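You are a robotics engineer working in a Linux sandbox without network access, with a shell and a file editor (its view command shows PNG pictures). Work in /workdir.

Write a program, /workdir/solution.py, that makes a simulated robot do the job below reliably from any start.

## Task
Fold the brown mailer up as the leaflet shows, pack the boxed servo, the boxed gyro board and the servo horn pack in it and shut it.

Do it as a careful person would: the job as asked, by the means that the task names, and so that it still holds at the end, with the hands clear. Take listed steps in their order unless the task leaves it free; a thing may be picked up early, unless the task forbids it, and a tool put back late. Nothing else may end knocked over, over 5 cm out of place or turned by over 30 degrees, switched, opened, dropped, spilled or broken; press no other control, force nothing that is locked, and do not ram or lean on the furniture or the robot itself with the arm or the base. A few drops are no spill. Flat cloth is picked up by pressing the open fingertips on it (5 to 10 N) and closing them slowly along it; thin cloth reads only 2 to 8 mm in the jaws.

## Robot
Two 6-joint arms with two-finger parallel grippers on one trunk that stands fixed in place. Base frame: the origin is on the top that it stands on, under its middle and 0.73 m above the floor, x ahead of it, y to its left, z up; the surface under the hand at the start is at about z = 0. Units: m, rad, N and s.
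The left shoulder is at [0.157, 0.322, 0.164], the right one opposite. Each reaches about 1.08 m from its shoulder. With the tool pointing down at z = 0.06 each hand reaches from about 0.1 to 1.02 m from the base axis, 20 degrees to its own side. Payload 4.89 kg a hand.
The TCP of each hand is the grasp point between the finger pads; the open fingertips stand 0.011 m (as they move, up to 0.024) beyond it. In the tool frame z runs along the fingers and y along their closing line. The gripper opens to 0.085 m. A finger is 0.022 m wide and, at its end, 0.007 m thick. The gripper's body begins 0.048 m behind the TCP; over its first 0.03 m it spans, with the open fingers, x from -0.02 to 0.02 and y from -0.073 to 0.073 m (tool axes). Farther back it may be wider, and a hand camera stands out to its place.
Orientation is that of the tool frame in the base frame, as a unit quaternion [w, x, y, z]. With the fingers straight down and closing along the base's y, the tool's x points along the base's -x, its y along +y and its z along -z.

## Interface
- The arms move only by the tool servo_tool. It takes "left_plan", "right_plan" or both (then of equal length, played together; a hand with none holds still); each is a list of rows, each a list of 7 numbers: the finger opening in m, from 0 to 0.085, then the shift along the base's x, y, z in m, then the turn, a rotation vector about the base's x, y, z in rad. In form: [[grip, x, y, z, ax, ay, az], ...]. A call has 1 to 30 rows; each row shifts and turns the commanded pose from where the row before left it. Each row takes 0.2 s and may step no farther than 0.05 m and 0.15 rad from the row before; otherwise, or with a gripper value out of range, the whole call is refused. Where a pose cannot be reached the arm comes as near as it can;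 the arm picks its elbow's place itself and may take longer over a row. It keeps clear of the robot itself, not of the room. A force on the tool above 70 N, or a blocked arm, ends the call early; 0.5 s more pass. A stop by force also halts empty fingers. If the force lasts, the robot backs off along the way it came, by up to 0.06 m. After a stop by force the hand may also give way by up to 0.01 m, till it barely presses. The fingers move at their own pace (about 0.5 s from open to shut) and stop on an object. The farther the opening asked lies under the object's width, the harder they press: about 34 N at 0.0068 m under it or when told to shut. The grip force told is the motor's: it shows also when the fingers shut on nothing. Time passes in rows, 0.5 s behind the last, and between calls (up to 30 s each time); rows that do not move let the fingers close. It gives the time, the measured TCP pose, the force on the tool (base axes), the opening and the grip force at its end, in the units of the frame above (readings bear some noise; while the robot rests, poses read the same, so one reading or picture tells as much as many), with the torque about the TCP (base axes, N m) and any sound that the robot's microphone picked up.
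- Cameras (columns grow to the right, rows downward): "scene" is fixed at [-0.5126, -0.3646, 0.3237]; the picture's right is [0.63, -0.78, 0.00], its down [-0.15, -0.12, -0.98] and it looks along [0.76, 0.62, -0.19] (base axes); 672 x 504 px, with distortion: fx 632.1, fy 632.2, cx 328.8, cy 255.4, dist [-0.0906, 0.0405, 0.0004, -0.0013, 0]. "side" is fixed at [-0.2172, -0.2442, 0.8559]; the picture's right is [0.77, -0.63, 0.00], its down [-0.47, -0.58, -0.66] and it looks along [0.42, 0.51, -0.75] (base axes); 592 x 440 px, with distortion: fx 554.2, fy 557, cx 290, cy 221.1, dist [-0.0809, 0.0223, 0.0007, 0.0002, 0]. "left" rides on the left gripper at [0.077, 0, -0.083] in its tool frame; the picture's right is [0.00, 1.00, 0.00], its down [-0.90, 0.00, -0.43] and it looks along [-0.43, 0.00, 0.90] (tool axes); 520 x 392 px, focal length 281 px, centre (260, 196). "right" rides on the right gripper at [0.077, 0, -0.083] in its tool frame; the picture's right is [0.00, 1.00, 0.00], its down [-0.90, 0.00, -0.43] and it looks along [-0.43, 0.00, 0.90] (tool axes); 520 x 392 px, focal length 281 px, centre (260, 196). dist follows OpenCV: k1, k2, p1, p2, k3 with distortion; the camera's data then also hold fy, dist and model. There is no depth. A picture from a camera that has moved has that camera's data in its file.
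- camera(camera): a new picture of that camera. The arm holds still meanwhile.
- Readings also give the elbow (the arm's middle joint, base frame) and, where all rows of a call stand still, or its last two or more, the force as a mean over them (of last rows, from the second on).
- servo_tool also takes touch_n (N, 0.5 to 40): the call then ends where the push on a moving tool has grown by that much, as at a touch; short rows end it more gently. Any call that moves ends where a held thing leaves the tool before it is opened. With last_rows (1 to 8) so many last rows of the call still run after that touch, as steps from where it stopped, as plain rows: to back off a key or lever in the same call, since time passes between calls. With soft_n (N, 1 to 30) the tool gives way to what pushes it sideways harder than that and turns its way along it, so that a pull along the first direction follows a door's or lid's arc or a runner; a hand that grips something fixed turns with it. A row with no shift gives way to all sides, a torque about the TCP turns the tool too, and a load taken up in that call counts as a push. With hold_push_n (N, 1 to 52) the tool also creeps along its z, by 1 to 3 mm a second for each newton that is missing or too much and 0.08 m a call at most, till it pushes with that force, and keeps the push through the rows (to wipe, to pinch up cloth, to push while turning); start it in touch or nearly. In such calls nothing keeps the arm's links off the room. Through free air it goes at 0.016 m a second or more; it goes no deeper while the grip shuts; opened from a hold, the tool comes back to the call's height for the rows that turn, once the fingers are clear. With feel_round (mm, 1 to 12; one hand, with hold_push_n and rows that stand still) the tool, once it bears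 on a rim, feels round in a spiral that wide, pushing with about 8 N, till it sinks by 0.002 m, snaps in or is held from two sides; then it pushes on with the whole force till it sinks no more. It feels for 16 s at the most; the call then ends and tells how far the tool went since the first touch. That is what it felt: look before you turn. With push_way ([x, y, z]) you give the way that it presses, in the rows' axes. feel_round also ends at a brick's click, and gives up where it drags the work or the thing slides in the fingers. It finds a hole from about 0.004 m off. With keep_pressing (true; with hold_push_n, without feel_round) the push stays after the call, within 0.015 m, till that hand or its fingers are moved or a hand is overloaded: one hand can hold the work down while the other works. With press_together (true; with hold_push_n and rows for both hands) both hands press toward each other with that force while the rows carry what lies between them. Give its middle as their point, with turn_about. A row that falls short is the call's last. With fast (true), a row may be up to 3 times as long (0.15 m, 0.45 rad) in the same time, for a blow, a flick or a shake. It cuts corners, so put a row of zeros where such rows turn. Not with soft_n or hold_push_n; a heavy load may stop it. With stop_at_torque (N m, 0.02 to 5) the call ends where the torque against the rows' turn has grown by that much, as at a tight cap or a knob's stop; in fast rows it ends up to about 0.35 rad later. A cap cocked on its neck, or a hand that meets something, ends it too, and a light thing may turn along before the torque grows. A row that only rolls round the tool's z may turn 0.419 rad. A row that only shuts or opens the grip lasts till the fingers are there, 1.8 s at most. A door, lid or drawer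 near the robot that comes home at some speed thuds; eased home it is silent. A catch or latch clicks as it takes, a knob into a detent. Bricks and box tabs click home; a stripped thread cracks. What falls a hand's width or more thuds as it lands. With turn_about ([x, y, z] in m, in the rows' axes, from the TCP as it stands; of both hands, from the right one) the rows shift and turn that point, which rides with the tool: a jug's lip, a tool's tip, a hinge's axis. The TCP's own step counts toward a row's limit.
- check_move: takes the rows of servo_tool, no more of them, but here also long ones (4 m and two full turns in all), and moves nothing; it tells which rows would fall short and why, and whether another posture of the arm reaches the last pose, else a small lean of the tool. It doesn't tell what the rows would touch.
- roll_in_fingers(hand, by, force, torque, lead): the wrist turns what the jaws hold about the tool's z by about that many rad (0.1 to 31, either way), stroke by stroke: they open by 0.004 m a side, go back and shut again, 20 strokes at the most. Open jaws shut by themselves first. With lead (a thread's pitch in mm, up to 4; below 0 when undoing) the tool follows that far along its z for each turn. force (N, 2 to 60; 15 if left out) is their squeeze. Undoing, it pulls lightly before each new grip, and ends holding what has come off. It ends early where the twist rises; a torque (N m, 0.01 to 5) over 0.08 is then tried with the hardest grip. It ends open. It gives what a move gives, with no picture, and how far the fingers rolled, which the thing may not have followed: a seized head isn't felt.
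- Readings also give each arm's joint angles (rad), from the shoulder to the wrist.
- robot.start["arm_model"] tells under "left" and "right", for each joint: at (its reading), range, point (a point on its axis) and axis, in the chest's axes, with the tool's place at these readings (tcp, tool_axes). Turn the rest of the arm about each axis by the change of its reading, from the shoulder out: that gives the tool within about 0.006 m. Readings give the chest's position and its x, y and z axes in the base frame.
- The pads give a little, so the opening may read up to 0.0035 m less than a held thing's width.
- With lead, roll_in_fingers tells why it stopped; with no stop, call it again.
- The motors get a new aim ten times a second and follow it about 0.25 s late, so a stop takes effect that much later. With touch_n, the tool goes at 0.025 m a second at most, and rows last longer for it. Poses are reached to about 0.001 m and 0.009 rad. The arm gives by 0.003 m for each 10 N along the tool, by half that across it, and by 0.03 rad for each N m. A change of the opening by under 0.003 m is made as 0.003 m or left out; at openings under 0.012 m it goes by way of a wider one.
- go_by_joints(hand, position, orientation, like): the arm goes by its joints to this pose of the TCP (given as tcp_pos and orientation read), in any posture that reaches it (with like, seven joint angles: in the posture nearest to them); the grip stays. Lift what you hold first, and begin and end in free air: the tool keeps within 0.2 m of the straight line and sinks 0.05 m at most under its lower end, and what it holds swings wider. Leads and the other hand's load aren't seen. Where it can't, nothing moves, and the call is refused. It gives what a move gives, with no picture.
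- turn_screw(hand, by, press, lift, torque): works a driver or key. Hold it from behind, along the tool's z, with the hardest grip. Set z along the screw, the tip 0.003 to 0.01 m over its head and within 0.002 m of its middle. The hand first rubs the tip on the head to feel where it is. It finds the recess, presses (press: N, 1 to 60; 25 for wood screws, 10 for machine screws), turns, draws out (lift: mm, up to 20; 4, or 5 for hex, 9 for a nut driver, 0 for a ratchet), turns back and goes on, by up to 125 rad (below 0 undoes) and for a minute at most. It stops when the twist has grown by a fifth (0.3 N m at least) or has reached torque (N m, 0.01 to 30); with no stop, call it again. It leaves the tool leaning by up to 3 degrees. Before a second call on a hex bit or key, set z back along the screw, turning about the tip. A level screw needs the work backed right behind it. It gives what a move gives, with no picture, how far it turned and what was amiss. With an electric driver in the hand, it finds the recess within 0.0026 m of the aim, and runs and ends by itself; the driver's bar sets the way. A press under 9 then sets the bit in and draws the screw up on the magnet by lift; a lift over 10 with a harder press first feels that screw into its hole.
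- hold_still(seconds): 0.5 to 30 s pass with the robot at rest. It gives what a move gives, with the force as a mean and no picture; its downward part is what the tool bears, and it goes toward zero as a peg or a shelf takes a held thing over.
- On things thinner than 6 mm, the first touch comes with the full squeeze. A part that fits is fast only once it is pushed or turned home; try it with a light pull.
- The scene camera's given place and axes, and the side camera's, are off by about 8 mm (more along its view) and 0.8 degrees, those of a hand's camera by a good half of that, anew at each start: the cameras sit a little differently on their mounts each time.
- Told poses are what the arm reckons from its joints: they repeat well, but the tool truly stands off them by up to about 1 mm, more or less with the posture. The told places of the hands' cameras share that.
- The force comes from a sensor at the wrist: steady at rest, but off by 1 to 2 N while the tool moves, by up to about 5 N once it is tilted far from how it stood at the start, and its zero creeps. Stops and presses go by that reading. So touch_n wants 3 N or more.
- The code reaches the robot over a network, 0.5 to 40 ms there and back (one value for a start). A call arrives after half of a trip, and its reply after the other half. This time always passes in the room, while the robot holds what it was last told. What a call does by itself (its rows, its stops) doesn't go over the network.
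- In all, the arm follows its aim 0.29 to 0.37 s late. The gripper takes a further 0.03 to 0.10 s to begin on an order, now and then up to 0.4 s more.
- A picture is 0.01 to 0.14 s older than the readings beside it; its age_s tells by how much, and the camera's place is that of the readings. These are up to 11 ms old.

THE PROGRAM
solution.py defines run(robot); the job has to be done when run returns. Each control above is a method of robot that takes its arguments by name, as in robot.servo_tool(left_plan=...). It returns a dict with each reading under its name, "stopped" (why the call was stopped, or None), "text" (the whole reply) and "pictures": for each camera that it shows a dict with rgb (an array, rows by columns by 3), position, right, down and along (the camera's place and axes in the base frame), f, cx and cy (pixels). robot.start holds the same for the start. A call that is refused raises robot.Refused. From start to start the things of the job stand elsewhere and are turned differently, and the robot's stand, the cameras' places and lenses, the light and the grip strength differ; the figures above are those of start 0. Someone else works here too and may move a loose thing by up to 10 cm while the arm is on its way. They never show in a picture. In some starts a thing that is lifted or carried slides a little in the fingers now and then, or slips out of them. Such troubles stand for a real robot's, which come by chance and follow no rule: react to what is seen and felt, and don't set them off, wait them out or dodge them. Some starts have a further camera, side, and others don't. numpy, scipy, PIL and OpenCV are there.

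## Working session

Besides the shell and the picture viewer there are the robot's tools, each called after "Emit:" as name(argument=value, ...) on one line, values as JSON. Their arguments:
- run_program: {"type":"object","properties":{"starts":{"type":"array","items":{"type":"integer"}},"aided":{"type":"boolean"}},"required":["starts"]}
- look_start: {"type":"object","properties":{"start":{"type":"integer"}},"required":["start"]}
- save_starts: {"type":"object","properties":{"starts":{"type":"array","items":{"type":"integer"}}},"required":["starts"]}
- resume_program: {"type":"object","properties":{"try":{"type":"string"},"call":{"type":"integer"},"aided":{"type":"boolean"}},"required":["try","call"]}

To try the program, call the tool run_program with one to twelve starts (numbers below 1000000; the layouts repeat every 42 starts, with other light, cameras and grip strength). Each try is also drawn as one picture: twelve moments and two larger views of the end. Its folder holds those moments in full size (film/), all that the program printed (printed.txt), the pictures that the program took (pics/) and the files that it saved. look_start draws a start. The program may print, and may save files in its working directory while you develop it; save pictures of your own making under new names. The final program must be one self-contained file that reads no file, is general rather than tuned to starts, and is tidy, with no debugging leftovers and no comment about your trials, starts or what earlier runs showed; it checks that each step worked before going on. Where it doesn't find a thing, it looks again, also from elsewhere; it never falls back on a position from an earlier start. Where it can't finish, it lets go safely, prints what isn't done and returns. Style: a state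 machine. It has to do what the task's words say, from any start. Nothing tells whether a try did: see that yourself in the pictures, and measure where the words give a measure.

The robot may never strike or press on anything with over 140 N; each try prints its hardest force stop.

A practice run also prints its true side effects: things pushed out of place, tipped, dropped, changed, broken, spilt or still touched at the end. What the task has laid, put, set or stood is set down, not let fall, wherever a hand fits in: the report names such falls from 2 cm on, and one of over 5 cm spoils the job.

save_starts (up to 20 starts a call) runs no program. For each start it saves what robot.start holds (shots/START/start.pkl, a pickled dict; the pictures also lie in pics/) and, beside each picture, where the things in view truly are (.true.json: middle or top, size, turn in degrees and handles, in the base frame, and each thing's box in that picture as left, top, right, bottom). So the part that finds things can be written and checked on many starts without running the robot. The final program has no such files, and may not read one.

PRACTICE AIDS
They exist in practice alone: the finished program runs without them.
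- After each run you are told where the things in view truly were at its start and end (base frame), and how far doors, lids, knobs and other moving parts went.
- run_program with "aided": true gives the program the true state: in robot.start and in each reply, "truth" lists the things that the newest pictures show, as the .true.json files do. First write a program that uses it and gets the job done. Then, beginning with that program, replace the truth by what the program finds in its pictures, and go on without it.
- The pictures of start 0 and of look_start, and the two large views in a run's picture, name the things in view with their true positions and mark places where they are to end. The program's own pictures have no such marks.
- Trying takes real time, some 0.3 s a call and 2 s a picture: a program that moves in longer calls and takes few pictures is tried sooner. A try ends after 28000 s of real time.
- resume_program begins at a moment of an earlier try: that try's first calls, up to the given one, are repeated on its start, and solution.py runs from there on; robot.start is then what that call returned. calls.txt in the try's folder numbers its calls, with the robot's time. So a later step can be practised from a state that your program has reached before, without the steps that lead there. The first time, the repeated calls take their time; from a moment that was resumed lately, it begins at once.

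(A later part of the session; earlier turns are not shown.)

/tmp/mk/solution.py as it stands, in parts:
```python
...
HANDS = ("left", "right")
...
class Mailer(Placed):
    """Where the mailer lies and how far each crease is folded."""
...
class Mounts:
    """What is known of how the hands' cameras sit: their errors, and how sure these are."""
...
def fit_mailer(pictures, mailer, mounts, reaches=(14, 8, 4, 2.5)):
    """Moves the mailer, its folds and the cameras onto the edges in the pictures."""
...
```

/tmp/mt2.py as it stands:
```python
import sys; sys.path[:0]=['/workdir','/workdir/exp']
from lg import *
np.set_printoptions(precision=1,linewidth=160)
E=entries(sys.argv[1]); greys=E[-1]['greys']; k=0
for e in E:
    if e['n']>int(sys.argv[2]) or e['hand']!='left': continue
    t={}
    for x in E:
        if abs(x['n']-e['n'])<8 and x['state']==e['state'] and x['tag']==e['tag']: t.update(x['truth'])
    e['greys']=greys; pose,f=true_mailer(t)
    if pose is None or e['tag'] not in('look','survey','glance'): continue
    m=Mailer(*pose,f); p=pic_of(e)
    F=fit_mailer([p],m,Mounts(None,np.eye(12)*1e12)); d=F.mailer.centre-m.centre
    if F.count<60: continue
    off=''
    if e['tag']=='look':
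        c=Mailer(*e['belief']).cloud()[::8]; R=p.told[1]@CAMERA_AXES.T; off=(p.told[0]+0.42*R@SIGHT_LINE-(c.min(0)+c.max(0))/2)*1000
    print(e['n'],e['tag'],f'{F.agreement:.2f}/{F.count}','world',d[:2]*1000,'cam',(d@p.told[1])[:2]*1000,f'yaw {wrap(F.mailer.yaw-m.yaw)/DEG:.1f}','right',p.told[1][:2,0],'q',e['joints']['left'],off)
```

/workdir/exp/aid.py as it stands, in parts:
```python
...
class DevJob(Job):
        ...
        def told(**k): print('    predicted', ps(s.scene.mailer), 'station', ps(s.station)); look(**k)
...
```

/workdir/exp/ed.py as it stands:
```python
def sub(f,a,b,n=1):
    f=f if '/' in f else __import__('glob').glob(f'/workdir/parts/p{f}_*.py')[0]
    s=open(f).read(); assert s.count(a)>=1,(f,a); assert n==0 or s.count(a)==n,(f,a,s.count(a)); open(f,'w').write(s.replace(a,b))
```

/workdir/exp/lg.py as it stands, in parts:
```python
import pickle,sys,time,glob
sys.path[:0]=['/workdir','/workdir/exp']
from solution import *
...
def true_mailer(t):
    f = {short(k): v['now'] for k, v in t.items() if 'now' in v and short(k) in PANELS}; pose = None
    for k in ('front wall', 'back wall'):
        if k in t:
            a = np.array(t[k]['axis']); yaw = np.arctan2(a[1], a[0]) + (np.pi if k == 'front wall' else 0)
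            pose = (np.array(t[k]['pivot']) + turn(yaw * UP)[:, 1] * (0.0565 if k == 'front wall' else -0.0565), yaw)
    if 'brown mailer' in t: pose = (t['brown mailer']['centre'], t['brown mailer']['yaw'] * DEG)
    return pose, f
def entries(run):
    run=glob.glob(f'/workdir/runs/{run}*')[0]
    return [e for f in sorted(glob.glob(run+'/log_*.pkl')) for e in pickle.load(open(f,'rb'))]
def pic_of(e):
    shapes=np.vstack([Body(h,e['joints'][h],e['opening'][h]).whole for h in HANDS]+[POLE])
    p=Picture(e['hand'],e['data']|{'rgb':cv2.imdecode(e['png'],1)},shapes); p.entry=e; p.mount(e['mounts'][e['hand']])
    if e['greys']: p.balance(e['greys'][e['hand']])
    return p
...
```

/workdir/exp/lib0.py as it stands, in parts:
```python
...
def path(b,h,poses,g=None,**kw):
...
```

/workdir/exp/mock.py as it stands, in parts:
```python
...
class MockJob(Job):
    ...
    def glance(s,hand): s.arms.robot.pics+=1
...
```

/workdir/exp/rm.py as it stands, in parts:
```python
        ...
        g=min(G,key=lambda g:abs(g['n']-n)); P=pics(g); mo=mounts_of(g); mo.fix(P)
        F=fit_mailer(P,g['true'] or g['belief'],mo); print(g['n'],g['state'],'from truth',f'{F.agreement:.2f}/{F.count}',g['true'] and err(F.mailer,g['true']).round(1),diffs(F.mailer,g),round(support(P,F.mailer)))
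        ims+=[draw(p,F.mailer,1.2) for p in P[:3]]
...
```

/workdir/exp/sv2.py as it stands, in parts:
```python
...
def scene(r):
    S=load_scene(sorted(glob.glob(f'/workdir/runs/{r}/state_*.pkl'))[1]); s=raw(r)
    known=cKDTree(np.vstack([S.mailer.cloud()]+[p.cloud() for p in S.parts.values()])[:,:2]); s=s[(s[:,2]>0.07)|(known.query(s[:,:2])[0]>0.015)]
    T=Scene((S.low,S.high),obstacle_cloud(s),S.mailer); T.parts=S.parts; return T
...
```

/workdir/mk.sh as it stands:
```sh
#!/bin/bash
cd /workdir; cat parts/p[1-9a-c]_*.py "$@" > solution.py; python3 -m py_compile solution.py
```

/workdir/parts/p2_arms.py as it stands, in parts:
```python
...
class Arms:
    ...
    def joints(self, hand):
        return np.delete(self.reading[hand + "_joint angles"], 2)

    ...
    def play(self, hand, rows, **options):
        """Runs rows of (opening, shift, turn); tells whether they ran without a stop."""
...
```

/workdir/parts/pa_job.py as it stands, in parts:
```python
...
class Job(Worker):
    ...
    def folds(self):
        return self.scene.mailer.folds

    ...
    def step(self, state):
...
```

```bash
cd /workdir; grep -E "look|survey|glance|poor" runs/063_start125/out.txt | cut -c1-140 | head -70; OMP_NUM_THREADS=1 python3 /tmp/mt2.py 063_start125 400 | cut -c1-200
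```

```text
    survey (0.081,0.166,275.0) err -0.2,2.5,0.0  
    look 0.77/742 (0.081,0.166,275.0) err 1.5,5.1,0.1  
    look 0.72/707 (0.081,0.166,275.0) err 0.9,4.7,0.2  
    glance (0.081,0.166,275.0) err 0.9,4.7,0.2  
    look 0.94/215 (0.072,0.187,296.0) err 2.5,3.6,0.1  
    glance (0.072,0.187,296.0) err 2.5,3.6,0.1  
    look 0.84/229 (0.113,0.213,316.0) err 4.5,2.2,0.4  
    glance (0.113,0.213,316.0) err 4.5,2.2,0.4  
    poor fit 0.15/205 of 1 pictures
    look 0.88/204 (0.089,0.183,323.0) err 4.8,1.7,0.3  
    glance (0.089,0.183,323.0) err 4.8,1.7,0.3  
    look 0.85/233 (0.123,0.216,344.0) err 5.5,-0.4,0.1  
    glance (0.123,0.216,344.0) err 5.5,-0.4,0.1  
    poor fit 0.11/234 of 1 pictures
    look 0.86/226 (0.123,0.216,344.0) err 4.9,0.3,0.0  
    glance (0.123,0.216,344.0) err 4.9,0.3,0.0  
    poor fit 0.07/235 of 1 pictures
    look 0.87/231 (0.162,0.214,353.0) err 5.5,-0.3,0.7  
    glance (0.162,0.214,353.0) err 5.5,-0.3,0.7  
    look 0.83/232 (0.106,0.144,3.0) err 5.6,-2.8,0.2  
    glance (0.106,0.144,3.0) err 5.6,-2.8,0.2  
    look 0.94/195 (0.180,0.138,4.0) err 0.3,-1.2,-0.3  
    look 0.95/198 (0.199,0.111,17.0) err -2.0,-1.4,0.2  
    glance (0.199,0.111,17.0) err -2.0,-1.4,0.2  
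    look 0.98/238 (0.178,0.012,23.0) err 4.4,-3.5,0.0  
    glance (0.178,0.012,23.0) err 4.4,-3.5,0.0  
    look 0.73/696 (0.178,0.011,23.0) err 3.5,-2.0,-0.0  LFE=-2(-8) RFE=-2(-8)
    glance (0.178,0.011,23.0) err 3.5,-2.0,-0.0  
    glance (0.236,-0.078,346.0) err 4.4,-1.0,-1.0  
    poor fit 0.64/634 of 3 pictures
    poor fit 0.64/633 of 3 pictures
    look 0.64/633 (0.236,-0.085,348.0) err 3.1,0.5,-0.0  back=44(44) LFE=-2(-7) RFE=-2(-6)
    poor fit 0.64/561 of 3 pictures
    poor fit 0.64/561 of 3 pictures
    look 0.64/561 (0.236,-0.085,348.0) err 3.5,0.3,0.3  back=70(71)
    look 0.73/525 (0.237,-0.085,348.0) err 4.1,1.5,0.4  back=89(90)
    glance (0.238,-0.084,349.0) err 3.3,0.3,-0.6  
    glance (0.237,-0.078,330.0) err 3.6,-0.2,0.0  
    look 0.92/556 (0.236,-0.077,330.0) err 2.8,0.9,0.2  back=78(77)
    glance (0.236,-0.077,330.0) err 2.8,0.9,0.2  
    look 0.95/487 (0.236,-0.075,331.0) err 2.6,-0.1,-0.3  back=77(76)
    look 0.92/575 (0.236,-0.075,331.0) err 2.6,0.1,-0.5  back=78(78)
    look 0.82/871 (0.359,-0.118,330.0) err 2.4,0.9,0.1  back=78(78)
    look 0.73/673 (0.360,-0.117,330.0) err 3.8,0.4,0.5  back=79(79)
    glance (0.360,-0.117,330.0) err 3.8,0.4,0.5  
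    look 0.76/667 (0.360,-0.116,330.0) err 2.6,-0.2,0.8  back=79(79)
    glance (0.360,-0.116,330.0) err 2.6,-0.2,0.8  
    glance (0.278,-0.078,315.0) err 2.8,-0.0,0.0  
    look 0.95/656 (0.278,-0.078,315.0) err 0.9,0.5,0.2  back=78(78)
    look 0.88/616 (0.278,-0.078,315.0) err 0.7,-0.0,0.2  back=85(86)
    look 0.87/615 (0.278,-0.078,315.0) err 0.9,0.2,0.2  back=85(86)
    look 0.97/489 (0.278,-0.078,315.0) err 1.6,-0.4,0.3  back=88(89)
    look 0.80/560 (0.318,-0.119,315.0) err 3.4,2.0,0.2  back=88(89)
    look 0.82/434 (0.319,-0.119,315.0) err 3.3,1.1,0.3  back=89(90)
    glance (0.319,-0.119,315.0) err 3.3,1.1,0.3  
    look 0.89/663 (0.319,-0.119,315.0) err 0.4,0.0,-0.4  back=89(90)
    look 0.90/647 (0.318,-0.119,315.0) err 0.5,0.6,-0.4  back=89(90)
    look 0.97/594 (0.320,-0.120,285.0) err 0.5,0.2,-0.1  back=90(90)
    look 0.97/495 (0.321,-0.120,285.0) err 0.5,0.2,-0.1  back=90(90)
    look 0.90/480 (0.320,-0.120,285.0) err 2.6,3.5,0.5  back=90(90)
    glance (0.320,-0.120,285.0) err 2.6,3.5,0.5  
    glance (0.359,-0.037,285.0) err 3.2,0.2,0.0  
    look 0.93/567 (0.360,-0.037,285.0) err 1.3,0.1,0.0  back=89(90)
    look 0.89/669 (0.360,-0.038,285.0) err -0.8,1.2,-0.1  back=91(90)
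25 survey 1.00/115 world [-5.7 -2.3] cam [-0.1 -6. ] yaw -0.7 right [-0.4  0.9] q [-1.8 -0.8  1.9  0.9  2.2 -1.4] 
27 survey 1.00/114 world [-5.9 -3.4] cam [-1.  -6.6] yaw -0.6 right [-0.4  0.9] q [-2.  -0.7  1.9  1.1  2.2 -1.6] 
30 survey 0.96/99 world [0.4 3.2] cam [2.2 2.3] yaw -0.8 right [-0.6  0.8] q [-0.7 -0.2  1.4  0.8  1.7  0. ] 
32 survey 0.97/87 world [-0.6  2.3] cam [2.1 1.1] yaw -0.4 right [-0.6  0.8] q [-0.9 -0.2  1.4  0.8  1.7 -0.1] 
34 survey 0.75/191 world [ 7.6 10.2] cam [-11.6   5.1] yaw -0.1 right [-0.9 -0.5] q [-0.7 -0.3  1.5  1.1  1.2  1.4] 
36 survey 0.73/174 world [ 5.6 10.8] cam [-10.2   6.6] yaw -0.0 right [-0.9 -0.5] q [-0.8 -0.3  1.5  1.   1.2  1.3] 
38 survey 0.95/216 world [ 2.4 -3.4] cam [-2.3  3.4] yaw -0.6 right [0.3 0.9] q [0.5 0.1 1.1 0.8 1.5 0.1] 
40 survey 0.95/237 world [ 2.  -2.8] cam [-1.9  2.9] yaw -0.7 right [0.3 0.9] q [ 0.4 -0.1  1.3  0.8  1.5  0.1] 
61 look 0.97/255 world [-0.   1.8] cam [-0.4 -1.7] yaw -0.7 right [ 1.  -0.2] q [ 0.8 -0.3  1.8  1.3  1.7 -1. ] [-0.7 -0.4  0.2]
64 look 0.56/252 world [8.  2.4] cam [-7.3 -0.5] yaw -0.5 right [-0.7 -0.6] q [ 0.3 -0.1  1.8  1.2  1.4  2.5] [ 0.4 -0.9 -0.2]
66 look 0.83/231 world [ 7.6 -5.7] cam [-9.3 -0.5] yaw -0.7 right [-0.9  0.5] q [ 1.2 -0.1  1.7  1.4  1.8  2.3] [1.3 0.2 1. ]
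76 look 0.88/217 world [ 2.2 -2.9] cam [-2.9  2.2] yaw -0.7 right [-0.  1.] q [ 0.3 -0.3  1.8  1.2  1.4  0.3] [1.  0.2 0.1]
78 look 0.58/253 world [7.9 2.7] cam [-7.4 -0.3] yaw -0.5 right [-0.7 -0.6] q [ 0.3 -0.1  1.8  1.3  1.4  2.5] [ 1.2  0.8 -0.5]
81 look 0.92/224 world [ 8.  -2.2] cam [-6.1 -5.6] yaw -0.6 right [-0.9 -0.3] q [ 1.4 -0.1  1.8  1.4  1.9 -2.8] [-0.6 -1.6 -0.5]
97 glance 0.80/87 world [-1.1  1.2] cam [-1.  -1.1] yaw -0.0 right [1.  0.1] q [ 0.5  0.   2.2  2.3  1.6 -0.9] 
104 look 0.94/213 world [ 1.3 -3.9] cam [-3.2  2.5] yaw -0.6 right [0.3 0.9] q [ 0.4 -0.3  1.8  1.2  1.5  0.1] [ 0.9 -0.3  0.3]
113 look 0.88/226 world [ 2.  -3.8] cam [-2.9  3.1] yaw -0.6 right [0.3 0.9] q [ 0.7 -0.4  1.9  1.2  1.6  0.4] [ 1.  -2.  -0.1]
126 look 0.86/204 world [ 1.4 -4.4] cam [-3.7  2.8] yaw -0.4 right [0.3 0.9] q [ 0.8 -0.4  1.9  1.2  1.6  0.4] [ 2.  -1.   0.2]
128 glance 0.87/71 world [3.1 2.3] cam [ 1.1 -3.3] yaw -0.7 right [ 0.8 -0.6] q [ 0.9 -0.   2.3  2.3  1.6 -1.3] 
135 look 0.91/229 world [-1.3 -0.9] cam [-1.5  0.7] yaw -0.7 right [1.  0.2] q [ 0.9 -0.4  1.9  1.2  1.8 -0.4] [-0.5 -0.7 -0.1]
137 glance 0.39/145 world [2.4 3.2] cam [-3.7 -0.9] yaw -0.0 right [-0.3 -1. ] q [ 1.1 -0.5  2.6  1.8  1.3 -2.4] 
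144 look 0.92/222 world [-0.6  0.3] cam [-0.6 -0.4] yaw -0.7 right [1.  0.2] q [ 0.8 -0.3  1.9  1.2  1.8 -0.5] [ 1.4 -0.7  0.7]
147 glance 0.39/145 world [2.6 2.8] cam [-3.4 -1.1] yaw 0.0 right [-0.3 -1. ] q [ 1.1 -0.5  2.6  1.8  1.3 -2.4] 
154 look 0.94/229 world [-0.3 -0.2] cam [-0.3  0.1] yaw -0.0 right [1.  0.2] q [ 0.8 -0.3  1.9  1.2  1.8 -0.5] [1.3 0.9 1.7]
167 look 0.92/230 world [0.8 1. ] cam [ 0.2 -1.3] yaw -0.4 right [ 0.9 -0.5] q [ 1.3 -0.3  1.9  1.3  1.8 -0.8] [-0.1 -0.4  0.1]
198 look 1.00/238 world [3.3 2.9] cam [-1.6 -3.8] yaw -0.8 right [ 0.3 -0.9] q [ 1.  -0.3  1.9  1.5  1.7 -1.8] [ 0.4 -0.  -0.1]
200 glance 0.95/74 world [-1.5  2.1] cam [-2.1 -0.9] yaw -0.6 right [ 0.9 -0.4] q [ 1.2 -0.2  2.5  2.6  1.8 -0.8] 
217 look 0.99/237 world [3.1 2.7] cam [-1.4 -3.7] yaw -0.7 right [ 0.3 -0.9] q [ 1.2 -0.4  1.9  1.5  1.8 -1.6] [ 1.2 -0.8  0.1]
219 look 0.87/219 world [0.3 6.1] cam [-3.1 -3.9] yaw -0.5 right [ 0.8 -0.5] q [ 0.1 -0.4  1.9  1.2  1.3 -2. ] [ 1.1 -1.   0.9]
249 look 0.92/200 world [ 5.6 -2.7] cam [-6.1  0.4] yaw -0.8 right [-0.9  0.5] q [ 0.5 -0.4  1.8  1.5  1.2  1.5] [ 2.  -0.5 -0.7]
252 look 0.91/218 world [-0.8  5.1] cam [-3.4 -2.9] yaw -1.0 right [ 0.8 -0.5] q [ 0.4 -0.2  1.6  1.3  1.2 -1.8] [ 2.4 -0.3 -0.1]
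255 look 0.82/218 world [-5.  -5.4] cam [-6.2  2.8] yaw -1.1 right [0.7 0.5] q [1.5 0.2 1.3 1.2 2.  0.6] [ 0.7 -0.4 -0.1]
266 look 0.90/195 world [ 6.9 -2.1] cam [-7.2 -0.8] yaw -0.5 right [-1.   0.2] q [ 0.6 -0.4  1.8  1.6  1.2  2. ] [-0.2 -0.6 -0.7]
268 look 0.86/166 world [7.2 5.4] cam [-7.6  0.9] yaw -1.0 right [-0.7 -0.4] q [ 0.  -0.5  2.   1.3  0.9  2.2] [ 1.  -0.6  0.3]
271 look 0.82/167 world [ 4.2 -6.8] cam [-7. -4.] yaw -0.6 right [-0.7  0.6] q [ 1.5 -0.1  1.6  1.7  2.   2.4] [ 1.8 -0.4  0.7]
281 look 0.95/129 world [ 9.7 -1.8] cam [-9.9 -0.1] yaw -0.3 right [-1.   0.2] q [ 0.6 -0.4  1.8  1.6  1.2  2.1] [ 1.4 -1.7  0.6]
283 look 0.81/224 world [7.4 3.7] cam [-6.7 -0.1] yaw -1.0 right [-0.7 -0.5] q [ 0.2 -0.2  1.7  1.3  1.   2.4] [ 0.5 -1.1  0.5]
285 look 0.75/160 world [ 4.  -6.8] cam [-6.8 -4. ] yaw -0.3 right [-0.7  0.6] q [ 1.5 -0.   1.6  1.6  2.   2.4] [ 0.1 -0.8 -0.9]
318 glance 0.81/68 world [-1.5 -4.8] cam [-4.9  1. ] yaw 0.0 right [0.5 0.9] q [1.1 0.2 1.9 2.1 1.6 0.6] 
359 glance 0.80/66 world [3.5 1.9] cam [-3.4 -1.9] yaw -0.1 right [-0.5 -0.9] q [ 0.9  0.5  1.4  2.   1.6 -2.8] 
372 look 0.96/270 world [1.3 1.7] cam [-0.4 -2. ] yaw -0.5 right [ 0.7 -0.7] q [ 1.   0.2  1.2  1.5  1.7 -1.5] [ 1.7 -1.3  0.2]
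374 look 0.91/236 world [3.  3.9] cam [-1.2 -3.3] yaw -0.8 right [ 0.6 -0.8] q [ 0.5  0.4  1.   1.1  1.3 -2. ] [-0.4  0.9  0.1]
391 look 0.92/243 world [2.3 2.2] cam [-1.2 -2.8] yaw -0.4 right [ 0.4 -0.9] q [ 0.9  0.1  1.4  1.6  1.7 -1.8] [ 0.6  0.4 -0.2]
393 look 0.97/214 world [2.6 3.2] cam [-0.9 -2.8] yaw -0.5 right [ 0.6 -0.8] q [ 0.5  0.4  1.   1.2  1.3 -2. ] [ 0.9 -0.6 -0.4]
396 look 0.87/224 world [ 6.6 -5.6] cam [-6.6 -4.8] yaw -0.6 right [-0.8  0.2] q [ 1.2 -0.2  1.9  2.2  2.   2.4] [ 1.3  1.8 -0.4]
```

```bash
cd /workdir; cat > /tmp/mt3.py <<'E'
import sys; sys.path[:0]=['/workdir','/workdir/exp']
from lg import *
import solution as S
np.set_printoptions(precision=1,linewidth=180)
E=entries(sys.argv[1]); greys=E[-1]['greys']; hand=sys.argv[3]
S.PLACE_SPREAD=(1e-5,1e-5,1e-5)
for e in E:
    if e['n']>int(sys.argv[2]) or e['hand']!=hand: continue
    t={}
    for x in E:
        if abs(x['n']-e['n'])<8 and x['state']==e['state'] and x['tag']==e['tag']: t.update(x['truth'])
    e['greys']=greys; pose,f=true_mailer(t)
    if pose is None or e['tag'] not in('look','survey'): continue
    m=Mailer(*pose,f); p=pic_of(e)
    F=fit_mailer([p],m,Mounts(None,np.diag(np.tile([0.02,0.02,0.02,0.05,0.05,0.05],2)**-2.0)),(20,14,8,4,2.5))
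    if F.count<150: continue
    x=F.mounts.errors.reshape(2,6)[HANDS.index(hand)]
    print(e['n'],e['tag'],f'{F.agreement:.2f}/{F.count}','cam',x*1000,'world',p.told[1]@x[:3]*1000,p.told[1]@x[3:]*1000,'right',p.told[1][:2,0],'along',p.told[1][:2,2])
E
OMP_NUM_THREADS=1 python3 /tmp/mt3.py 063_start125 300 left | cut -c1-200; cat /tmp/mock_all.txt
```

```text
34 survey 0.99/191 cam [ 4.   1.6 -6.7  2.3  6.5 -5.5] world [-3.6 -0.7  7. ] [-4.7  4.3  6. ] right [-0.9 -0.5] along [-0.1  0. ]
36 survey 0.97/181 cam [ 5.3  3.  -8.7  3.3  2.9 -8. ] world [-5.2 -0.2  9.2] [-3.5  0.8  8.4] right [-0.9 -0.5] along [-0.1  0. ]
38 survey 0.96/224 cam [ 0.2  1.2 -2.2  7.5  7.5 -8. ] world [ 1.1 -0.1  2.2] [9.3 5.  8. ] right [0.3 0.9] along [ 0.  -0.1]
40 survey 0.97/238 cam [-1.5  2.9 -2.9  9.4  9.7 -9.6] world [ 2.1 -2.2  3.1] [12.   6.2  9.6] right [0.3 0.9] along [ 0.  -0.1]
61 look 0.98/256 cam [  2.4   3.7  -0.9   5.2  -2.6 -13.5] world [ 1.9 -3.8  1.3] [ 8.   4.2 11.5] right [ 1.  -0.2] along [-0.2 -0.2]
64 look 0.93/255 cam [  2.3  -0.7  -1.4 -10.7  15.8  -5.5] world [-0.7 -2.3  1.3] [ 6.7 15.9  9.9] right [-0.7 -0.6] along [-0.6  0.4]
66 look 0.91/235 cam [ 2.  -1.4 -1.7 -8.6 18.3 -2.2] world [-2.7 -1.   0.4] [13.9  5.3 14. ] right [-0.9  0.5] along [0.3 0.7]
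76 look 0.94/225 cam [-1.  -2.5 -2.7 -0.7 12.7 -9.6] world [-2.6 -1.   2.6] [12.2 -0.7 10.2] right [-0.  1.] along [0. 0.]
78 look 0.92/257 cam [  2.2  -0.7  -1.2 -10.   15.8  -5.2] world [-0.7 -2.2  1.2] [ 5.9 15.6  9.9] right [-0.7 -0.6] along [-0.6  0.4]
81 look 0.91/226 cam [  3.5  -0.7  -1.  -15.9   6.5  -3.7] world [-2.7 -2.3 -1. ] [ 9.9  6.8 12.8] right [-0.9 -0.3] along [0.1 0.7]
104 look 0.95/215 cam [  2.3  -0.3  -2.5   5.5   4.9 -10.3] world [0.5 2.4 2.3] [ 6.2  4.2 10.2] right [0.3 0.9] along [ 0.  -0.1]
113 look 0.90/227 cam [-4.  -0.1 -1.5  6.2 17.5 -6.4] world [-1.7 -3.8  0.9] [17.  -0.8  9.8] right [0.3 0.9] along [0.2 0.1]
126 look 0.90/202 cam [-0.9 -2.6 -2.1  1.  11.8 -5. ] world [-3.1 -0.2  1.5] [10.3 -3.6  6.9] right [0.3 0.9] along [0.2 0.1]
135 look 0.91/233 cam [ -3.7   2.8   0.4   8.5  11.6 -12.1] world [-3.1 -3.4 -0.4] [ 9.9 -9.5 12.9] right [1.  0.2] along [ 0. -0.]
144 look 0.93/225 cam [ -3.6   1.4  -0.9   4.2   9.9 -10.9] world [-3.4 -2.   0.9] [ 5.4 -8.5 11.5] right [1.  0.2] along [ 0. -0.]
154 look 0.94/230 cam [ 0.8  4.4 -0.1 10.3 -0.9 -0.9] world [ 1.5 -4.2  0.3] [10.   2.7  1.2] right [1.  0.2] along [ 0. -0.]
167 look 0.93/233 cam [  3.    8.3   1.1  15.2  -6.1 -10.2] world [-1.6 -8.7 -0.8] [17.2 -2.2  8.5] right [ 0.9 -0.5] along [-0.1 -0. ]
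198 look 1.00/238 cam [  5.6  -0.4  -1.  -11.7  -5.8 -15.7] world [ 2.6 -5.1  0.5] [ 6.4 14.  13.3] right [ 0.3 -0.9] along [-0.3 -0.1]
217 look 1.00/235 cam [  3.4   0.7  -2.3  -9.4  -1.9 -11.7] world [ 1.  -3.3  2.4] [ 0.8 10.3 11. ] right [ 0.3 -0.9] along [-0.2 -0.1]
219 look 0.96/224 cam [  2.3  -1.8  -1.2 -19.4   2.8  -8.6] world [ 3.1  0.6 -0.7] [-13.2  13.6  10. ] right [ 0.8 -0.5] along [-0.5 -0.6]
249 look 0.99/199 cam [ -0.6   5.1   1.8  12.6  18.8 -10.8] world [ 3.3  4.2 -1.4] [-2.6 22.4 10.9] right [-0.9  0.5] along [0.1 0. ]
252 look 0.98/218 cam [ -0.1  -7.6  -1.8 -24.7   5.6  -9.6] world [ 3.1  5.8 -4.2] [-18.3  15.2  12.8] right [ 0.8 -0.5] along [-0.4 -0.6]
255 look 0.84/223 cam [ 1.4  3.3  2.2 13.7 11.2 -9.1] world [ 3.6 -2.2  0.4] [ 7.3 -1.5 18.4] right [0.7 0.5] along [ 0.7 -0.1]
266 look 0.99/195 cam [ 0.1  1.9 -0.3  1.7 19.5 -6.6] world [0.3 1.9 0.4] [ 1.5 19.3  7.4] right [-1.   0.2] along [0. 0.]
268 look 0.92/172 cam [ 5.1  3.5 -4.   1.8 13.2 -8.7] world [-3.7  2.   6. ] [-4.2 13.1  8.1] right [-0.7 -0.4] along [-0.5 -0.3]
271 look 0.87/166 cam [ 3.1  0.1  3.3 -4.5 12.5 -4.9] world [-0.1  2.8 -3.6] [ 3.8  5.6 12.4] right [-0.7  0.6] along [0.6 0.3]
283 look 0.87/224 cam [  8.1   2.8  -2.1   0.4   7.2 -13. ] world [-5.5 -1.   6.8] [ 4.1  8.  11.9] right [-0.7 -0.5] along [-0.6 -0.1]
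285 look 0.79/160 cam [ 3.8  0.2  1.  -6.   8.7  0.2] world [-2.1  2.6 -2.1] [7.  3.3 7.1] right [-0.7  0.6] along [0.6 0.3]
```

```bash
cd /workdir; cat > /tmp/mt4.py <<'E'
import sys,glob; sys.path[:0]=['/workdir','/workdir/exp']
from lg import *
import solution as S
np.set_printoptions(precision=1,linewidth=180)
S.PLACE_SPREAD=(3e-4,3e-4,1e-3)
P0=np.diag(np.array([0.02,0.02,0.02,0.05,0.05,0.05])**-2.0)
for run in sys.argv[1:]:
  E=entries(run); greys=E[-1]['greys']
  for hand in HANDS:
    rows=[]; h=HANDS.index(hand)
    C=[e for e in E if e['hand']==hand and e['tag'] in('look','survey')]
    for e in C[::max(1,len(C)//24)]:
        t={}
        for x in E:
            if abs(x['n']-e['n'])<8 and x['state']==e['state'] and x['tag']==e['tag']: t.update(x['truth'])
        e['greys']=greys; pose,f=true_mailer(t)
        if pose is None: continue
        m=Mailer(*pose,f); p=pic_of(e)
        F=fit_mailer([p],m,Mounts(None,block_diag(P0,P0)),(20,14,8,4,2.5))
        if F.count<110 or F.agreement<0.8: continue
        x=F.mounts.errors.reshape(2,6)[h]; H=F.mounts.sureness[6*h:6*h+6,6*h:6*h+6]
        rows.append((H-P0,H@x,p.told[1]))
    if len(rows)<5: continue
    out=[]
    for name,J in (('cam',lambda R:np.eye(6)),('world',lambda R:block_diag(R.T,R.T)),('both',lambda R:np.hstack([np.eye(6),block_diag(R.T,R.T)]))):
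        n=J(np.eye(3)).shape[1]; A=np.diag(np.tile([0.005]*3+[0.008]*3,n//6)**-2.0); b=np.zeros(n)
        for H,g,R in rows: A=A+J(R).T@H@J(R); b=b+J(R).T@g
        x=np.linalg.solve(A,b); base=sum(g@np.linalg.solve(H+P0,g) for H,g,R in rows)
        out.append(f'{name} {(base-b@x)/len(rows):5.1f}'+(f' {x*1000}' if name=='both' else ''))
    print(run,hand,len(rows),*out,flush=True)
E
OMP_NUM_THREADS=1 timeout 550 python3 /tmp/mt4.py 063_start125 063_start90 063_start88 063_start104 063_start85 063_start122 | cut -c1-200; cat /tmp/mock_all.txt
```

```text
063_start125 left 22 cam  41.1 world  35.4 both   8.3 [ 1.9 -0.4  0.3 -2.9  4.2 -0.8 -0.1  3.3  3.1 -4.2  6.8 10.3]
063_start125 right 11 cam   5.9 world  12.6 both   2.4 [ 1.9 -3.   7.8  2.  -0.1 -3.2 -0.7 -1.3  0.7  3.   1.3  0.5]
063_start90 left 30 cam   6.2 world 213.7 both   2.4 [ 5.5 -4.2 18.8  3.1  5.3 15.4 -0.8 -0.   0.  -3.4 -1.8  0.3]
063_start90 right 21 cam   5.0 world  81.4 both   3.4 [ 7.   2.7  0.6 -7.4 -8.3 -3.8  0.1 -2.8 -0.4  4.1  0.7  0.9]
063_start88 left 24 cam   7.3 world  83.2 both   5.4 [ 4.5  4.2 10.   5.7 -4.2 10.3  0.5 -1.  -0.6 -0.5  2.   2. ]
063_start88 right 16 cam   4.1 world  62.6 both   3.8 [-6.7  3.6  1.7 12.6 -2.   3.1  0.7  1.3  0.4 -3.5  1.  -0.4]
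063_start104 left 17 cam   3.8 world 147.8 both   2.4 [ 7.9 -4.6  4.1  6.1  7.2 -2.1  0.3  2.3 -0.1 -3.8 -1.5 -1.1]
063_start104 right 19 cam   5.9 world  15.4 both   5.1 [-0.8  1.1  1.2 -1.5 -2.5 -3.9  0.7 -1.6  0.4  3.8  0.  -1.5]
063_start85 left 15 cam   2.5 world  23.7 both   2.4 [-1.1 -3.6 11.5 -2.  -1.1  2.5  0.2  0.2 -0.1 -0.7  0.5 -0.9]
063_start85 right 14 cam   9.9 world  55.7 both   3.4 [  2.9   1.4   4.3  -5.   -4.  -14.   -0.3  -0.9  -0.3   5.6  -0.9  -1.9]
063_start122 left 30 cam   7.5 world  30.0 both   3.2 [-2.5 -3.1 -6.2 -3.2  5.9 -3.4  2.   1.3  0.7 -0.2  2.2  2.4]
063_start122 right 16 cam   4.1 world  47.4 both   1.9 [ 0.   0.1  7.3 -3.6  5.8  5.3  0.5 -1.1  1.3  1.9 -2.  -3.2]
```

```bash
cd /workdir; python3 - <<'E'
import sys; sys.path.insert(0,'exp')
from ed import sub
sub('9','''        self.just_found = False

''','''        self.just_found = False
        self.entry = None

''')
sub('9','''        self.glance(hand)
        self.play(hand, stroke.parts["come"], shift=shift)''','''        self.glance(hand)
        self.entry = hand, self.arms.joints(hand)
        self.play(hand, stroke.parts["come"], shift=shift)''')
sub('a','''        print(*state)
        try:''','''        print(*state)
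        self.entry = None
        try:''')
sub('a','''                self.cramped = bool(self.scene) and self.folds["front"] > 55
''','''                self.cramped = bool(self.scene) and self.folds["front"] > 55
        if self.entry and self.tries[state] > 1 and (self.upset or name not in REPEATED):
            self.scene.barred.append(self.entry)
''')
sub('a','''    def step(self, state):
''','''    def step(self, state):
        """Runs one state; from its second try on, the way in that it took is not taken again."""
''')
sub('a','''MOST_TRIES =''','''REPEATED = ("place_blank", "right_back")
MOST_TRIES =''')
sub('4','the postures found out of reach','the postures found useless')
sub('5','MOUNT_SPREAD = np.array([0.003, 0.003, 0.004, 0.006, 0.006, 0.006])','MOUNT_SPREAD = np.array([0.0035, 0.0035, 0.007, 0.006, 0.006, 0.007])')
E
./mk.sh; cat /tmp/mock_all.txt; cat parts/p2_arms.py
```

```text
# ---------------------------------------------------------------- the arms' build

SHOULDER = np.array([0.06, -0.42, 0.164])
MIRROR = np.diag([1.0, -1.0, 1.0])
UPPER_ARM, FOREARM, WRIST_SIDE, WRIST_LINK, TOOL_LENGTH = 0.425, 0.392, 0.134, 0.1, 0.242
JOINT_LOW = np.array([-2.9, -1.55, 0.2, -1.05, 0.3, -2.98])
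JOINT_HIGH = np.array([2.9, 1.85, 2.8, 4.65, 2.84, 2.98])
CAMERA_PLACE = np.array([0.077, 0.0, -0.083])
CAMERA_AXES = np.column_stack([[0, 1, 0], unit([-0.9026, 0, -0.4305]), unit([-0.4305, 0, 0.9026])])
WIDE_OPEN = 0.085


def foot_of(hand):
    return SHOULDER * [1, -1 if hand == "left" else 1, 0]


def tip_length(opening):
    """How far the fingertips stand beyond the TCP."""
    return np.sqrt(0.0575 ** 2 - (opening / 2 - 0.0057) ** 2) - 0.033


def tip_pose(tip, axes, opening=0.0):
    """The TCP pose that puts the middle between the fingertips at tip."""
    return np.asarray(tip) - axes[:, 2] * tip_length(opening), axes


def solve_joints(hand, pose):
    """Joint angles for a TCP pose with the elbow up, or None."""
    place, axes = pose
    if hand == "left":
        place, axes = MIRROR @ place, MIRROR @ axes @ MIRROR
    z = axes[:, 2]
    wrist = place - TOOL_LENGTH * z - SHOULDER
    reach = np.hypot(wrist[0], wrist[1])
    if reach < WRIST_SIDE + 0.03:
        return None
    pan = wrap(np.arctan2(wrist[1], wrist[0]) - np.arcsin(WRIST_SIDE / reach))
    ahead, aside = heading(pan), heading(pan + np.pi / 2)
    bend = np.arccos(np.clip(z @ aside, -0.999, 0.999))
    link = np.cross(z, aside) / np.sin(bend)
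    end = wrist - WRIST_LINK * link
    out, high = end @ ahead, end[2]
    cosine = (out ** 2 + high ** 2 - UPPER_ARM ** 2 - FOREARM ** 2) / (2 * UPPER_ARM * FOREARM)
    if abs(cosine) > 1:
        return None
    elbow = np.arccos(cosine)
    lift = np.arctan2(out, high) - np.arctan2(FOREARM * np.sin(elbow), UPPER_ARM + FOREARM * cosine)
    pitch = (lift + elbow - np.arctan2(-link[2], link @ ahead) + 1.335) % (2 * np.pi) - 1.335
    roll = np.arctan2(np.cross(axes[:, 0], link) @ z, -link @ axes[:, 0])
    joints = np.array([pan, lift, elbow, pitch, bend, roll])
    return joints if np.all((joints > JOINT_LOW) & (joints < JOINT_HIGH)) else None


def skeleton(hand, joints):
    """The TCP pose, and the rows shoulder, sideways axis, elbow, forearm's end, wrist centre."""
    pan, lift, elbow, pitch, bend, roll = joints
    ahead, aside = heading(pan), heading(pan + np.pi / 2)

    def raised(angle):
        return np.sin(angle) * ahead + np.cos(angle) * UP

    middle = SHOULDER + UPPER_ARM * raised(lift)
    end = middle + FOREARM * raised(lift + elbow)
    link = raised(lift + elbow - pitch + np.pi / 2)
    across = raised(lift + elbow - pitch + np.pi)
    wrist = end + WRIST_SIDE * aside + WRIST_LINK * link
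    z = np.cos(bend) * aside + np.sin(bend) * across
    normal = np.sin(bend) * aside - np.cos(bend) * across
    x = -np.cos(roll) * link + np.sin(roll) * normal
    y = np.sin(roll) * link + np.cos(roll) * normal
    place, axes = wrist + TOOL_LENGTH * z, np.column_stack([x, y, z])
    bones = np.array([SHOULDER, aside, middle, end, wrist])
    if hand == "left":
        return (MIRROR @ place, MIRROR @ axes @ MIRROR), bones @ MIRROR
    return (place, axes), bones


def balls(a, b, radius, step):
    centres = dots(a, b, step)
    return np.column_stack([centres, np.full(len(centres), radius)])


@lru_cache(maxsize=None)
def hand_balls(opening_mm):
    """The gripper and its camera as balls (x, y, z, radius) in the tool frame."""
    half, tip = opening_mm * MM / 2, tip_length(opening_mm * MM)
    swing = 0.699 - np.arcsin((half - 0.0057) / 0.0575)
    crank = (0.0306 + 0.0317 * np.cos(swing - 0.119), -0.0835 + 0.0317 * np.sin(swing - 0.119))
    knuckle = (half + 0.0255, tip - 0.051)
    parts = [balls((0, 0, -0.138), (0, 0, -0.102), 0.0385, 0.018),
             balls((0.083, -0.011, -0.093), (0.083, 0.011, -0.093), 0.018, 0.011),
             balls((0.05, 0, -0.1), (0.05, 0, -0.12), 0.018, 0.02)]
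    parts += [balls((-0.042, y, -0.09), (-0.042, y, -0.11), 0.015, 0.02) for y in (-0.01, 0.01)]
    for x, a, b, radius in (
            (0.007, (half + 0.0035, tip - 0.004), (half + 0.0035, tip - 0.036), 0.004),
            (0.006, (half + 0.006, tip - 0.036), knuckle, 0.007),
            (0.006, knuckle, crank, 0.007),
            (0.006, crank, (0.0306, -0.0835), 0.008),
            (0.012, (0.0132, -0.0775), (half + 0.0065, tip - 0.0445), 0.0075)):
        parts += [balls((u * x, v * a[0], a[1]), (u * x, v * b[0], b[1]), radius, 0.011)
                  for u in (-1, 1) for v in (-1, 1)]
    return np.vstack(parts)


def place_hand(pose, opening):
    shape = hand_balls(round(opening / MM))
    return np.column_stack([pose[0] + shape[:, :3] @ pose[1].T, shape[:, 3]])


def spread(a, b, radius, count):
    share = np.linspace(0, 1, count)[:, None]
    return np.hstack([a + share * (b - a), np.full((count, 1), radius)])


class Body:
    """One arm in one posture, as groups of balls."""

    def __init__(self, hand, joints, opening):
        pose, (shoulder, aside, middle, end, wrist) = skeleton(hand, joints)
        z = pose[1][:, 2]
        self.joints, self.place = joints, pose[0]
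        self.outreach = np.cross(wrist - shoulder, aside)[2] * (1 if hand == "right" else -1)
        swinging = np.vstack([spread(shoulder + 0.038 * aside, shoulder + 0.158 * aside, 0.061, 5),
                              spread(shoulder + 0.138 * aside, middle + 0.138 * aside, 0.052, 14)])
        self.upper = np.vstack([spread(shoulder - 0.1 * UP, shoulder + 0.02 * UP, 0.061, 5), swinging])
        self.fore = np.vstack([spread(middle + 0.027 * aside, middle + 0.147 * aside, 0.056, 5),
                               spread(middle + 0.007 * aside, end + 0.007 * aside, 0.041, 14)])
        self.wrist = np.vstack([spread(end - 0.013 * aside, end + WRIST_SIDE * aside, 0.041, 7),
                                spread(end + WRIST_SIDE * aside, wrist, 0.041, 5),
                                spread(wrist - 0.02 * z, wrist + 0.1 * z, 0.041, 6)])
        bend = end + WRIST_SIDE * aside
        housings = [(*end, 0.058), (*(bend + 0.17 * (bend - wrist)), 0.044)]
        self.hand = place_hand(pose, opening)
        self.links = np.vstack([self.fore, self.wrist])
        self.moving = np.vstack([self.links, self.hand])
        self.arm = np.vstack([self.upper, self.links, housings])
        self.whole = np.vstack([self.upper, self.moving])
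        self.swept = np.vstack([swinging, self.moving, housings])

    def gaps(self):
        """The room to itself, the pole, the table and the walls, beyond the margins to keep."""
        flat, radii = self.whole[:, :2], self.whole[:, 3:]
        return {
            "joints": 0.15 * np.minimum(self.joints - JOINT_LOW, JOINT_HIGH - self.joints).min() - 0.01,
            "outreach": self.outreach - 0.11,
            "itself": min(gap(np.vstack([self.wrist, self.hand]), self.upper) - 0.04, gap(self.hand, self.fore) - 0.02),
            "pole": gap(self.moving, POLE) - 0.008,
            "table": (self.links[:, 2] - self.links[:, 3]).min() - 0.02,
            "room": min((flat - radii - ROOM_LOW).min(), (ROOM_HIGH - flat - radii).min()),
        }

    def gaps_to(self, near):
        return {
            "arm": min(gap(self.whole, near.upper) - 0.04, gap(self.upper, near.moving) - 0.04,
                       gap(self.moving, near.links) - 0.025, gap(self.links, near.hand) - 0.025),
            "hand": gap(self.hand, near.hand) - 0.008,
        }


def gap(a, b):
    return (cdist(a[:, :3], b[:, :3]) - a[:, 3:] - b[:, 3]).min()


def clearance(tree, shape):
    """The room between balls and a tree of points."""
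    return min(1.0, (tree.query(shape[:, :3], distance_upper_bound=0.15)[0] - shape[:, 3]).min())


POLE = np.vstack([balls((0, 0, 0.01), (0, 0, 0.065), 0.056, 0.02), balls((0, 0, 0.1), (-0.167, 0, 0.8), 0.028, 0.02)])
ROOM_LOW, ROOM_HIGH = np.array([-0.24, -0.92]), np.array([0.665, 0.8])


# Postures in which an arm waits: facing ahead, inward or outward.
RESTS = np.array([(pan, lift, elbow, lift + elbow, np.pi / 2, 0.0)
                  for pan, lift, elbow in ((-0.1, -0.3, 1.25), (1.25, -0.55, 1.42), (-1.0, -0.45, 1.33))])
RESTING = {hand: [Body(hand, joints, WIDE_OPEN) for joints in RESTS] for hand in HANDS}
SWINGING = np.vstack([Body(hand, RESTS[0] + [pan, 0.3, 0, 0, 0, 0], WIDE_OPEN).upper[5:13]
                      for hand in HANDS for pan in (0.0, 0.3, 0.6, 0.9, 1.2)])
JOINT_WEIGHT = np.array([0.7, 0.7, 0.55, 0.3, 0.28, 0.1])


class Surroundings:
    """Tells how much room a travelling arm has, beyond the margins that it should keep."""

    def __init__(self, hand, opening, neighbour, cloud, margin=0.02, inset=None):
        self.hand, self.opening, self.neighbour, self.margin, self.inset = hand, opening, neighbour, margin, inset
        self.tree = cKDTree(cloud)

    def gaps(self, joints):
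        body = Body(self.hand, joints, self.opening)
        return {**body.gaps(), **body.gaps_to(self.neighbour),
                "low": (body.hand[:, 2] - body.hand[:, 3]).min() - self.margin,
                "things": min(clearance(self.tree, body.moving) - self.margin, clearance(self.tree, body.swept) - 0.012),
                "over the table": self.inset(body.place) - 0.05 if self.inset else 1.0}

    def room(self, joints):
        return -1.0 if joints is None else min(self.gaps(joints).values())


def line(a, b, weights, step):
    return np.linspace(a, b, int(np.linalg.norm((b - a) * weights) / step) + 2)


def plan_path(gaps, start, goal, weights, low, high, rounds):
    """States that lead from start to goal with no gap shut (two trees grown together), or None."""
    rng = np.random.default_rng(1)
    at_goal = gaps(goal)
    allowed = {name: min(0.0, value - 0.001, at_goal[name] - 0.001) for name, value in gaps(start).items()}

    def clear(state):
        return all(value >= allowed.get(name, 0.0) for name, value in gaps(state).items())

    def free(a, b):
        return all(clear(state) for state in rng.permutation(line(a, b, weights, 0.012)[1:]))

    def grow(tree, aim, far):
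        distances = np.linalg.norm((np.array([node for node, _ in tree]) - aim) * weights, axis=1)
        nearest = int(np.argmin(distances))
        node = tree[nearest][0]
        new = node + min(1.0, far / max(distances[nearest], 1e-6)) * (aim - node)
        if not free(node, new):
            return None
        tree.append((new, nearest))
        return new

    def branch(tree):
        nodes, index = [], len(tree) - 1
        while index is not None:
            node, index = tree[index]
            nodes.append(node)
        return nodes

    if free(start, goal):
        return [start, goal]
    trees = [[(start, None)], [(goal, None)]]
    for count in range(rounds):
        new = grow(trees[count % 2], rng.uniform(low, high), 0.12)
        if new is not None and grow(trees[1 - count % 2], new, np.inf) is not None:
            path = branch(trees[0])[::-1] + branch(trees[1])[1:]
            break
    else:
        return None
    path = [path[0]] + [state for a, b in zip(path, path[1:]) for state in line(a, b, weights, 0.06)[1:]]
    short = [start]
    while len(path) > 1:
        skip = next(k for k in range(len(path) - 1, 0, -1) if k == 1 or free(path[0], path[k]))
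        path = path[skip:]
        short.append(path[0])
    return short


def plan_travel(space, start, goal):
    """TCP poses that take an arm from one posture to another through free space, or None."""
    if min(Body(space.hand, goal, space.opening).gaps_to(space.neighbour).values()) < -0.008:
        return None
    slack = np.array([0.4, 0.6, 0.6, 0.6, 0.5, 0.6])
    low = np.maximum(np.minimum(start, goal) - slack, JOINT_LOW)
    high = np.minimum(np.maximum(start, goal) + slack, JOINT_HIGH)
    path = plan_path(space.gaps, start, goal, JOINT_WEIGHT, low, high, 2000)
    return path and [skeleton(space.hand, joints)[0]
                     for a, b in zip(path, path[1:]) for joints in (*line(a, b, JOINT_WEIGHT, 0.035)[1:], b)]


# ---------------------------------------------------------------- driving the arms

class Arms:
    """Moves the hands and keeps the newest readings."""

    def __init__(self, robot):
        self.robot = robot
        self.reading = robot.start
        self.grip = {hand: WIDE_OPEN for hand in HANDS}
        self.aim = {hand: self.pose(hand) for hand in HANDS}
        self.clicks = 0

    def keep(self, reading):
        self.reading = reading
        self.clicks += sum(row.count("click") for row in reading["text"].splitlines() if row.startswith("heard"))

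    def pose(self, hand):
        w, x, y, z = self.reading[hand + "_orientation"]
        return np.array(self.reading[hand + "_tcp_pos"]), Rotation.from_quat([x, y, z, w]).as_matrix()

    def opening(self, hand):
        return float(np.clip(self.reading[hand + "_opening"], 0.0, WIDE_OPEN))

    def tip(self, hand):
        place, axes = self.pose(hand)
        return place + axes[:, 2] * tip_length(self.opening(hand))

    def force(self, hand):
        return np.array(self.reading[hand + "_wrist_force"])

    def squeezes(self, hand):
        return self.reading[hand + "_finger_force"] > 3

    def joints(self, hand):
        return np.delete(self.reading[hand + "_joint angles"], 2)

    def body(self, hand):
        return Body(hand, self.joints(hand), self.opening(hand))

    def play(self, hand, rows, **options):
        """Runs rows of (opening, shift, turn); tells whether they ran without a stop."""
        plan = [[float(opening), *map(float, shift), *map(float, rotvec)] for opening, shift, rotvec in rows]
        for first in range(0, len(plan), 30):
            try:
                self.keep(self.robot.servo_tool(**{hand + "_plan": plan[first:first + 30]}, **options))
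            except self.robot.Refused as refusal:
                self.aim[hand] = self.pose(hand)
                raise Trouble(f"a move was refused: {refusal}") from refusal
            if self.reading["stopped"] or "hold_push_n" in options:
                self.aim[hand] = self.pose(hand)
            if self.reading["stopped"]:
                return False
        return True

    def follow(self, hand, poses, step=0.02, openings=None, **options):
        """Goes through the poses in straight rows of at most this step."""
        rows, (place, axes) = [], self.aim[hand]
        for index, pose in enumerate(poses):
            if openings is not None:
                self.grip[hand] = openings[index]
            shift, rotvec = pose[0] - place, turn_between(axes, pose[1])
            count = int(max(np.linalg.norm(shift) / step, np.linalg.norm(rotvec) / min(0.14, 12 * step))) + 1
            rows += [(self.grip[hand], shift / count, rotvec / count)] * count
            place, axes = self.aim[hand] = pose
        return self.play(hand, rows, **options)

    def shift(self, hand, by, step=0.02, **options):
        place, axes = self.aim[hand]
        return self.follow(hand, [(place + by, axes)], step, **options)

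    def stand(self, hand, rows=2, **options):
        return self.play(hand, [(self.grip[hand], np.zeros(3), np.zeros(3))] * rows, **options)

    def set_grip(self, hand, opening, rows=2):
        if abs(opening - self.grip[hand]) > 1e-4:
            self.grip[hand] = opening
            self.stand(hand, rows)

    def miss(self, hand, pose):
        place, axes = self.pose(hand)
        return np.linalg.norm(place - pose[0]) + 0.1 * np.linalg.norm(turn_between(axes, pose[1]))

    def wait(self, seconds):
        self.keep(self.robot.hold_still(seconds=float(seconds)))

    def surroundings(self, hand, cloud, *margins):
        return Surroundings(hand, max(self.opening(hand), self.grip[hand]), self.body(other(hand)), cloud, *margins)

    def travel(self, hand, pose, space):
        """Goes toward a pose along a planned way through free space, if there is one; tells whether it set out."""
        goal = solve_joints(hand, pose)
        poses = None if goal is None else plan_travel(space, self.joints(hand), goal)
        if poses is None:
            return False
        self.aim[hand] = self.pose(hand)
        if not self.follow(hand, poses, 0.048) and "left the tool" not in self.reading["stopped"]:
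            passed = int(np.argmin([self.miss(hand, step) for step in poses]))
            self.follow(hand, [self.pose(hand), *poses[:passed][:-4:-1]])
            raise Knock(f"the {hand} arm met something on its way")
        return True
```

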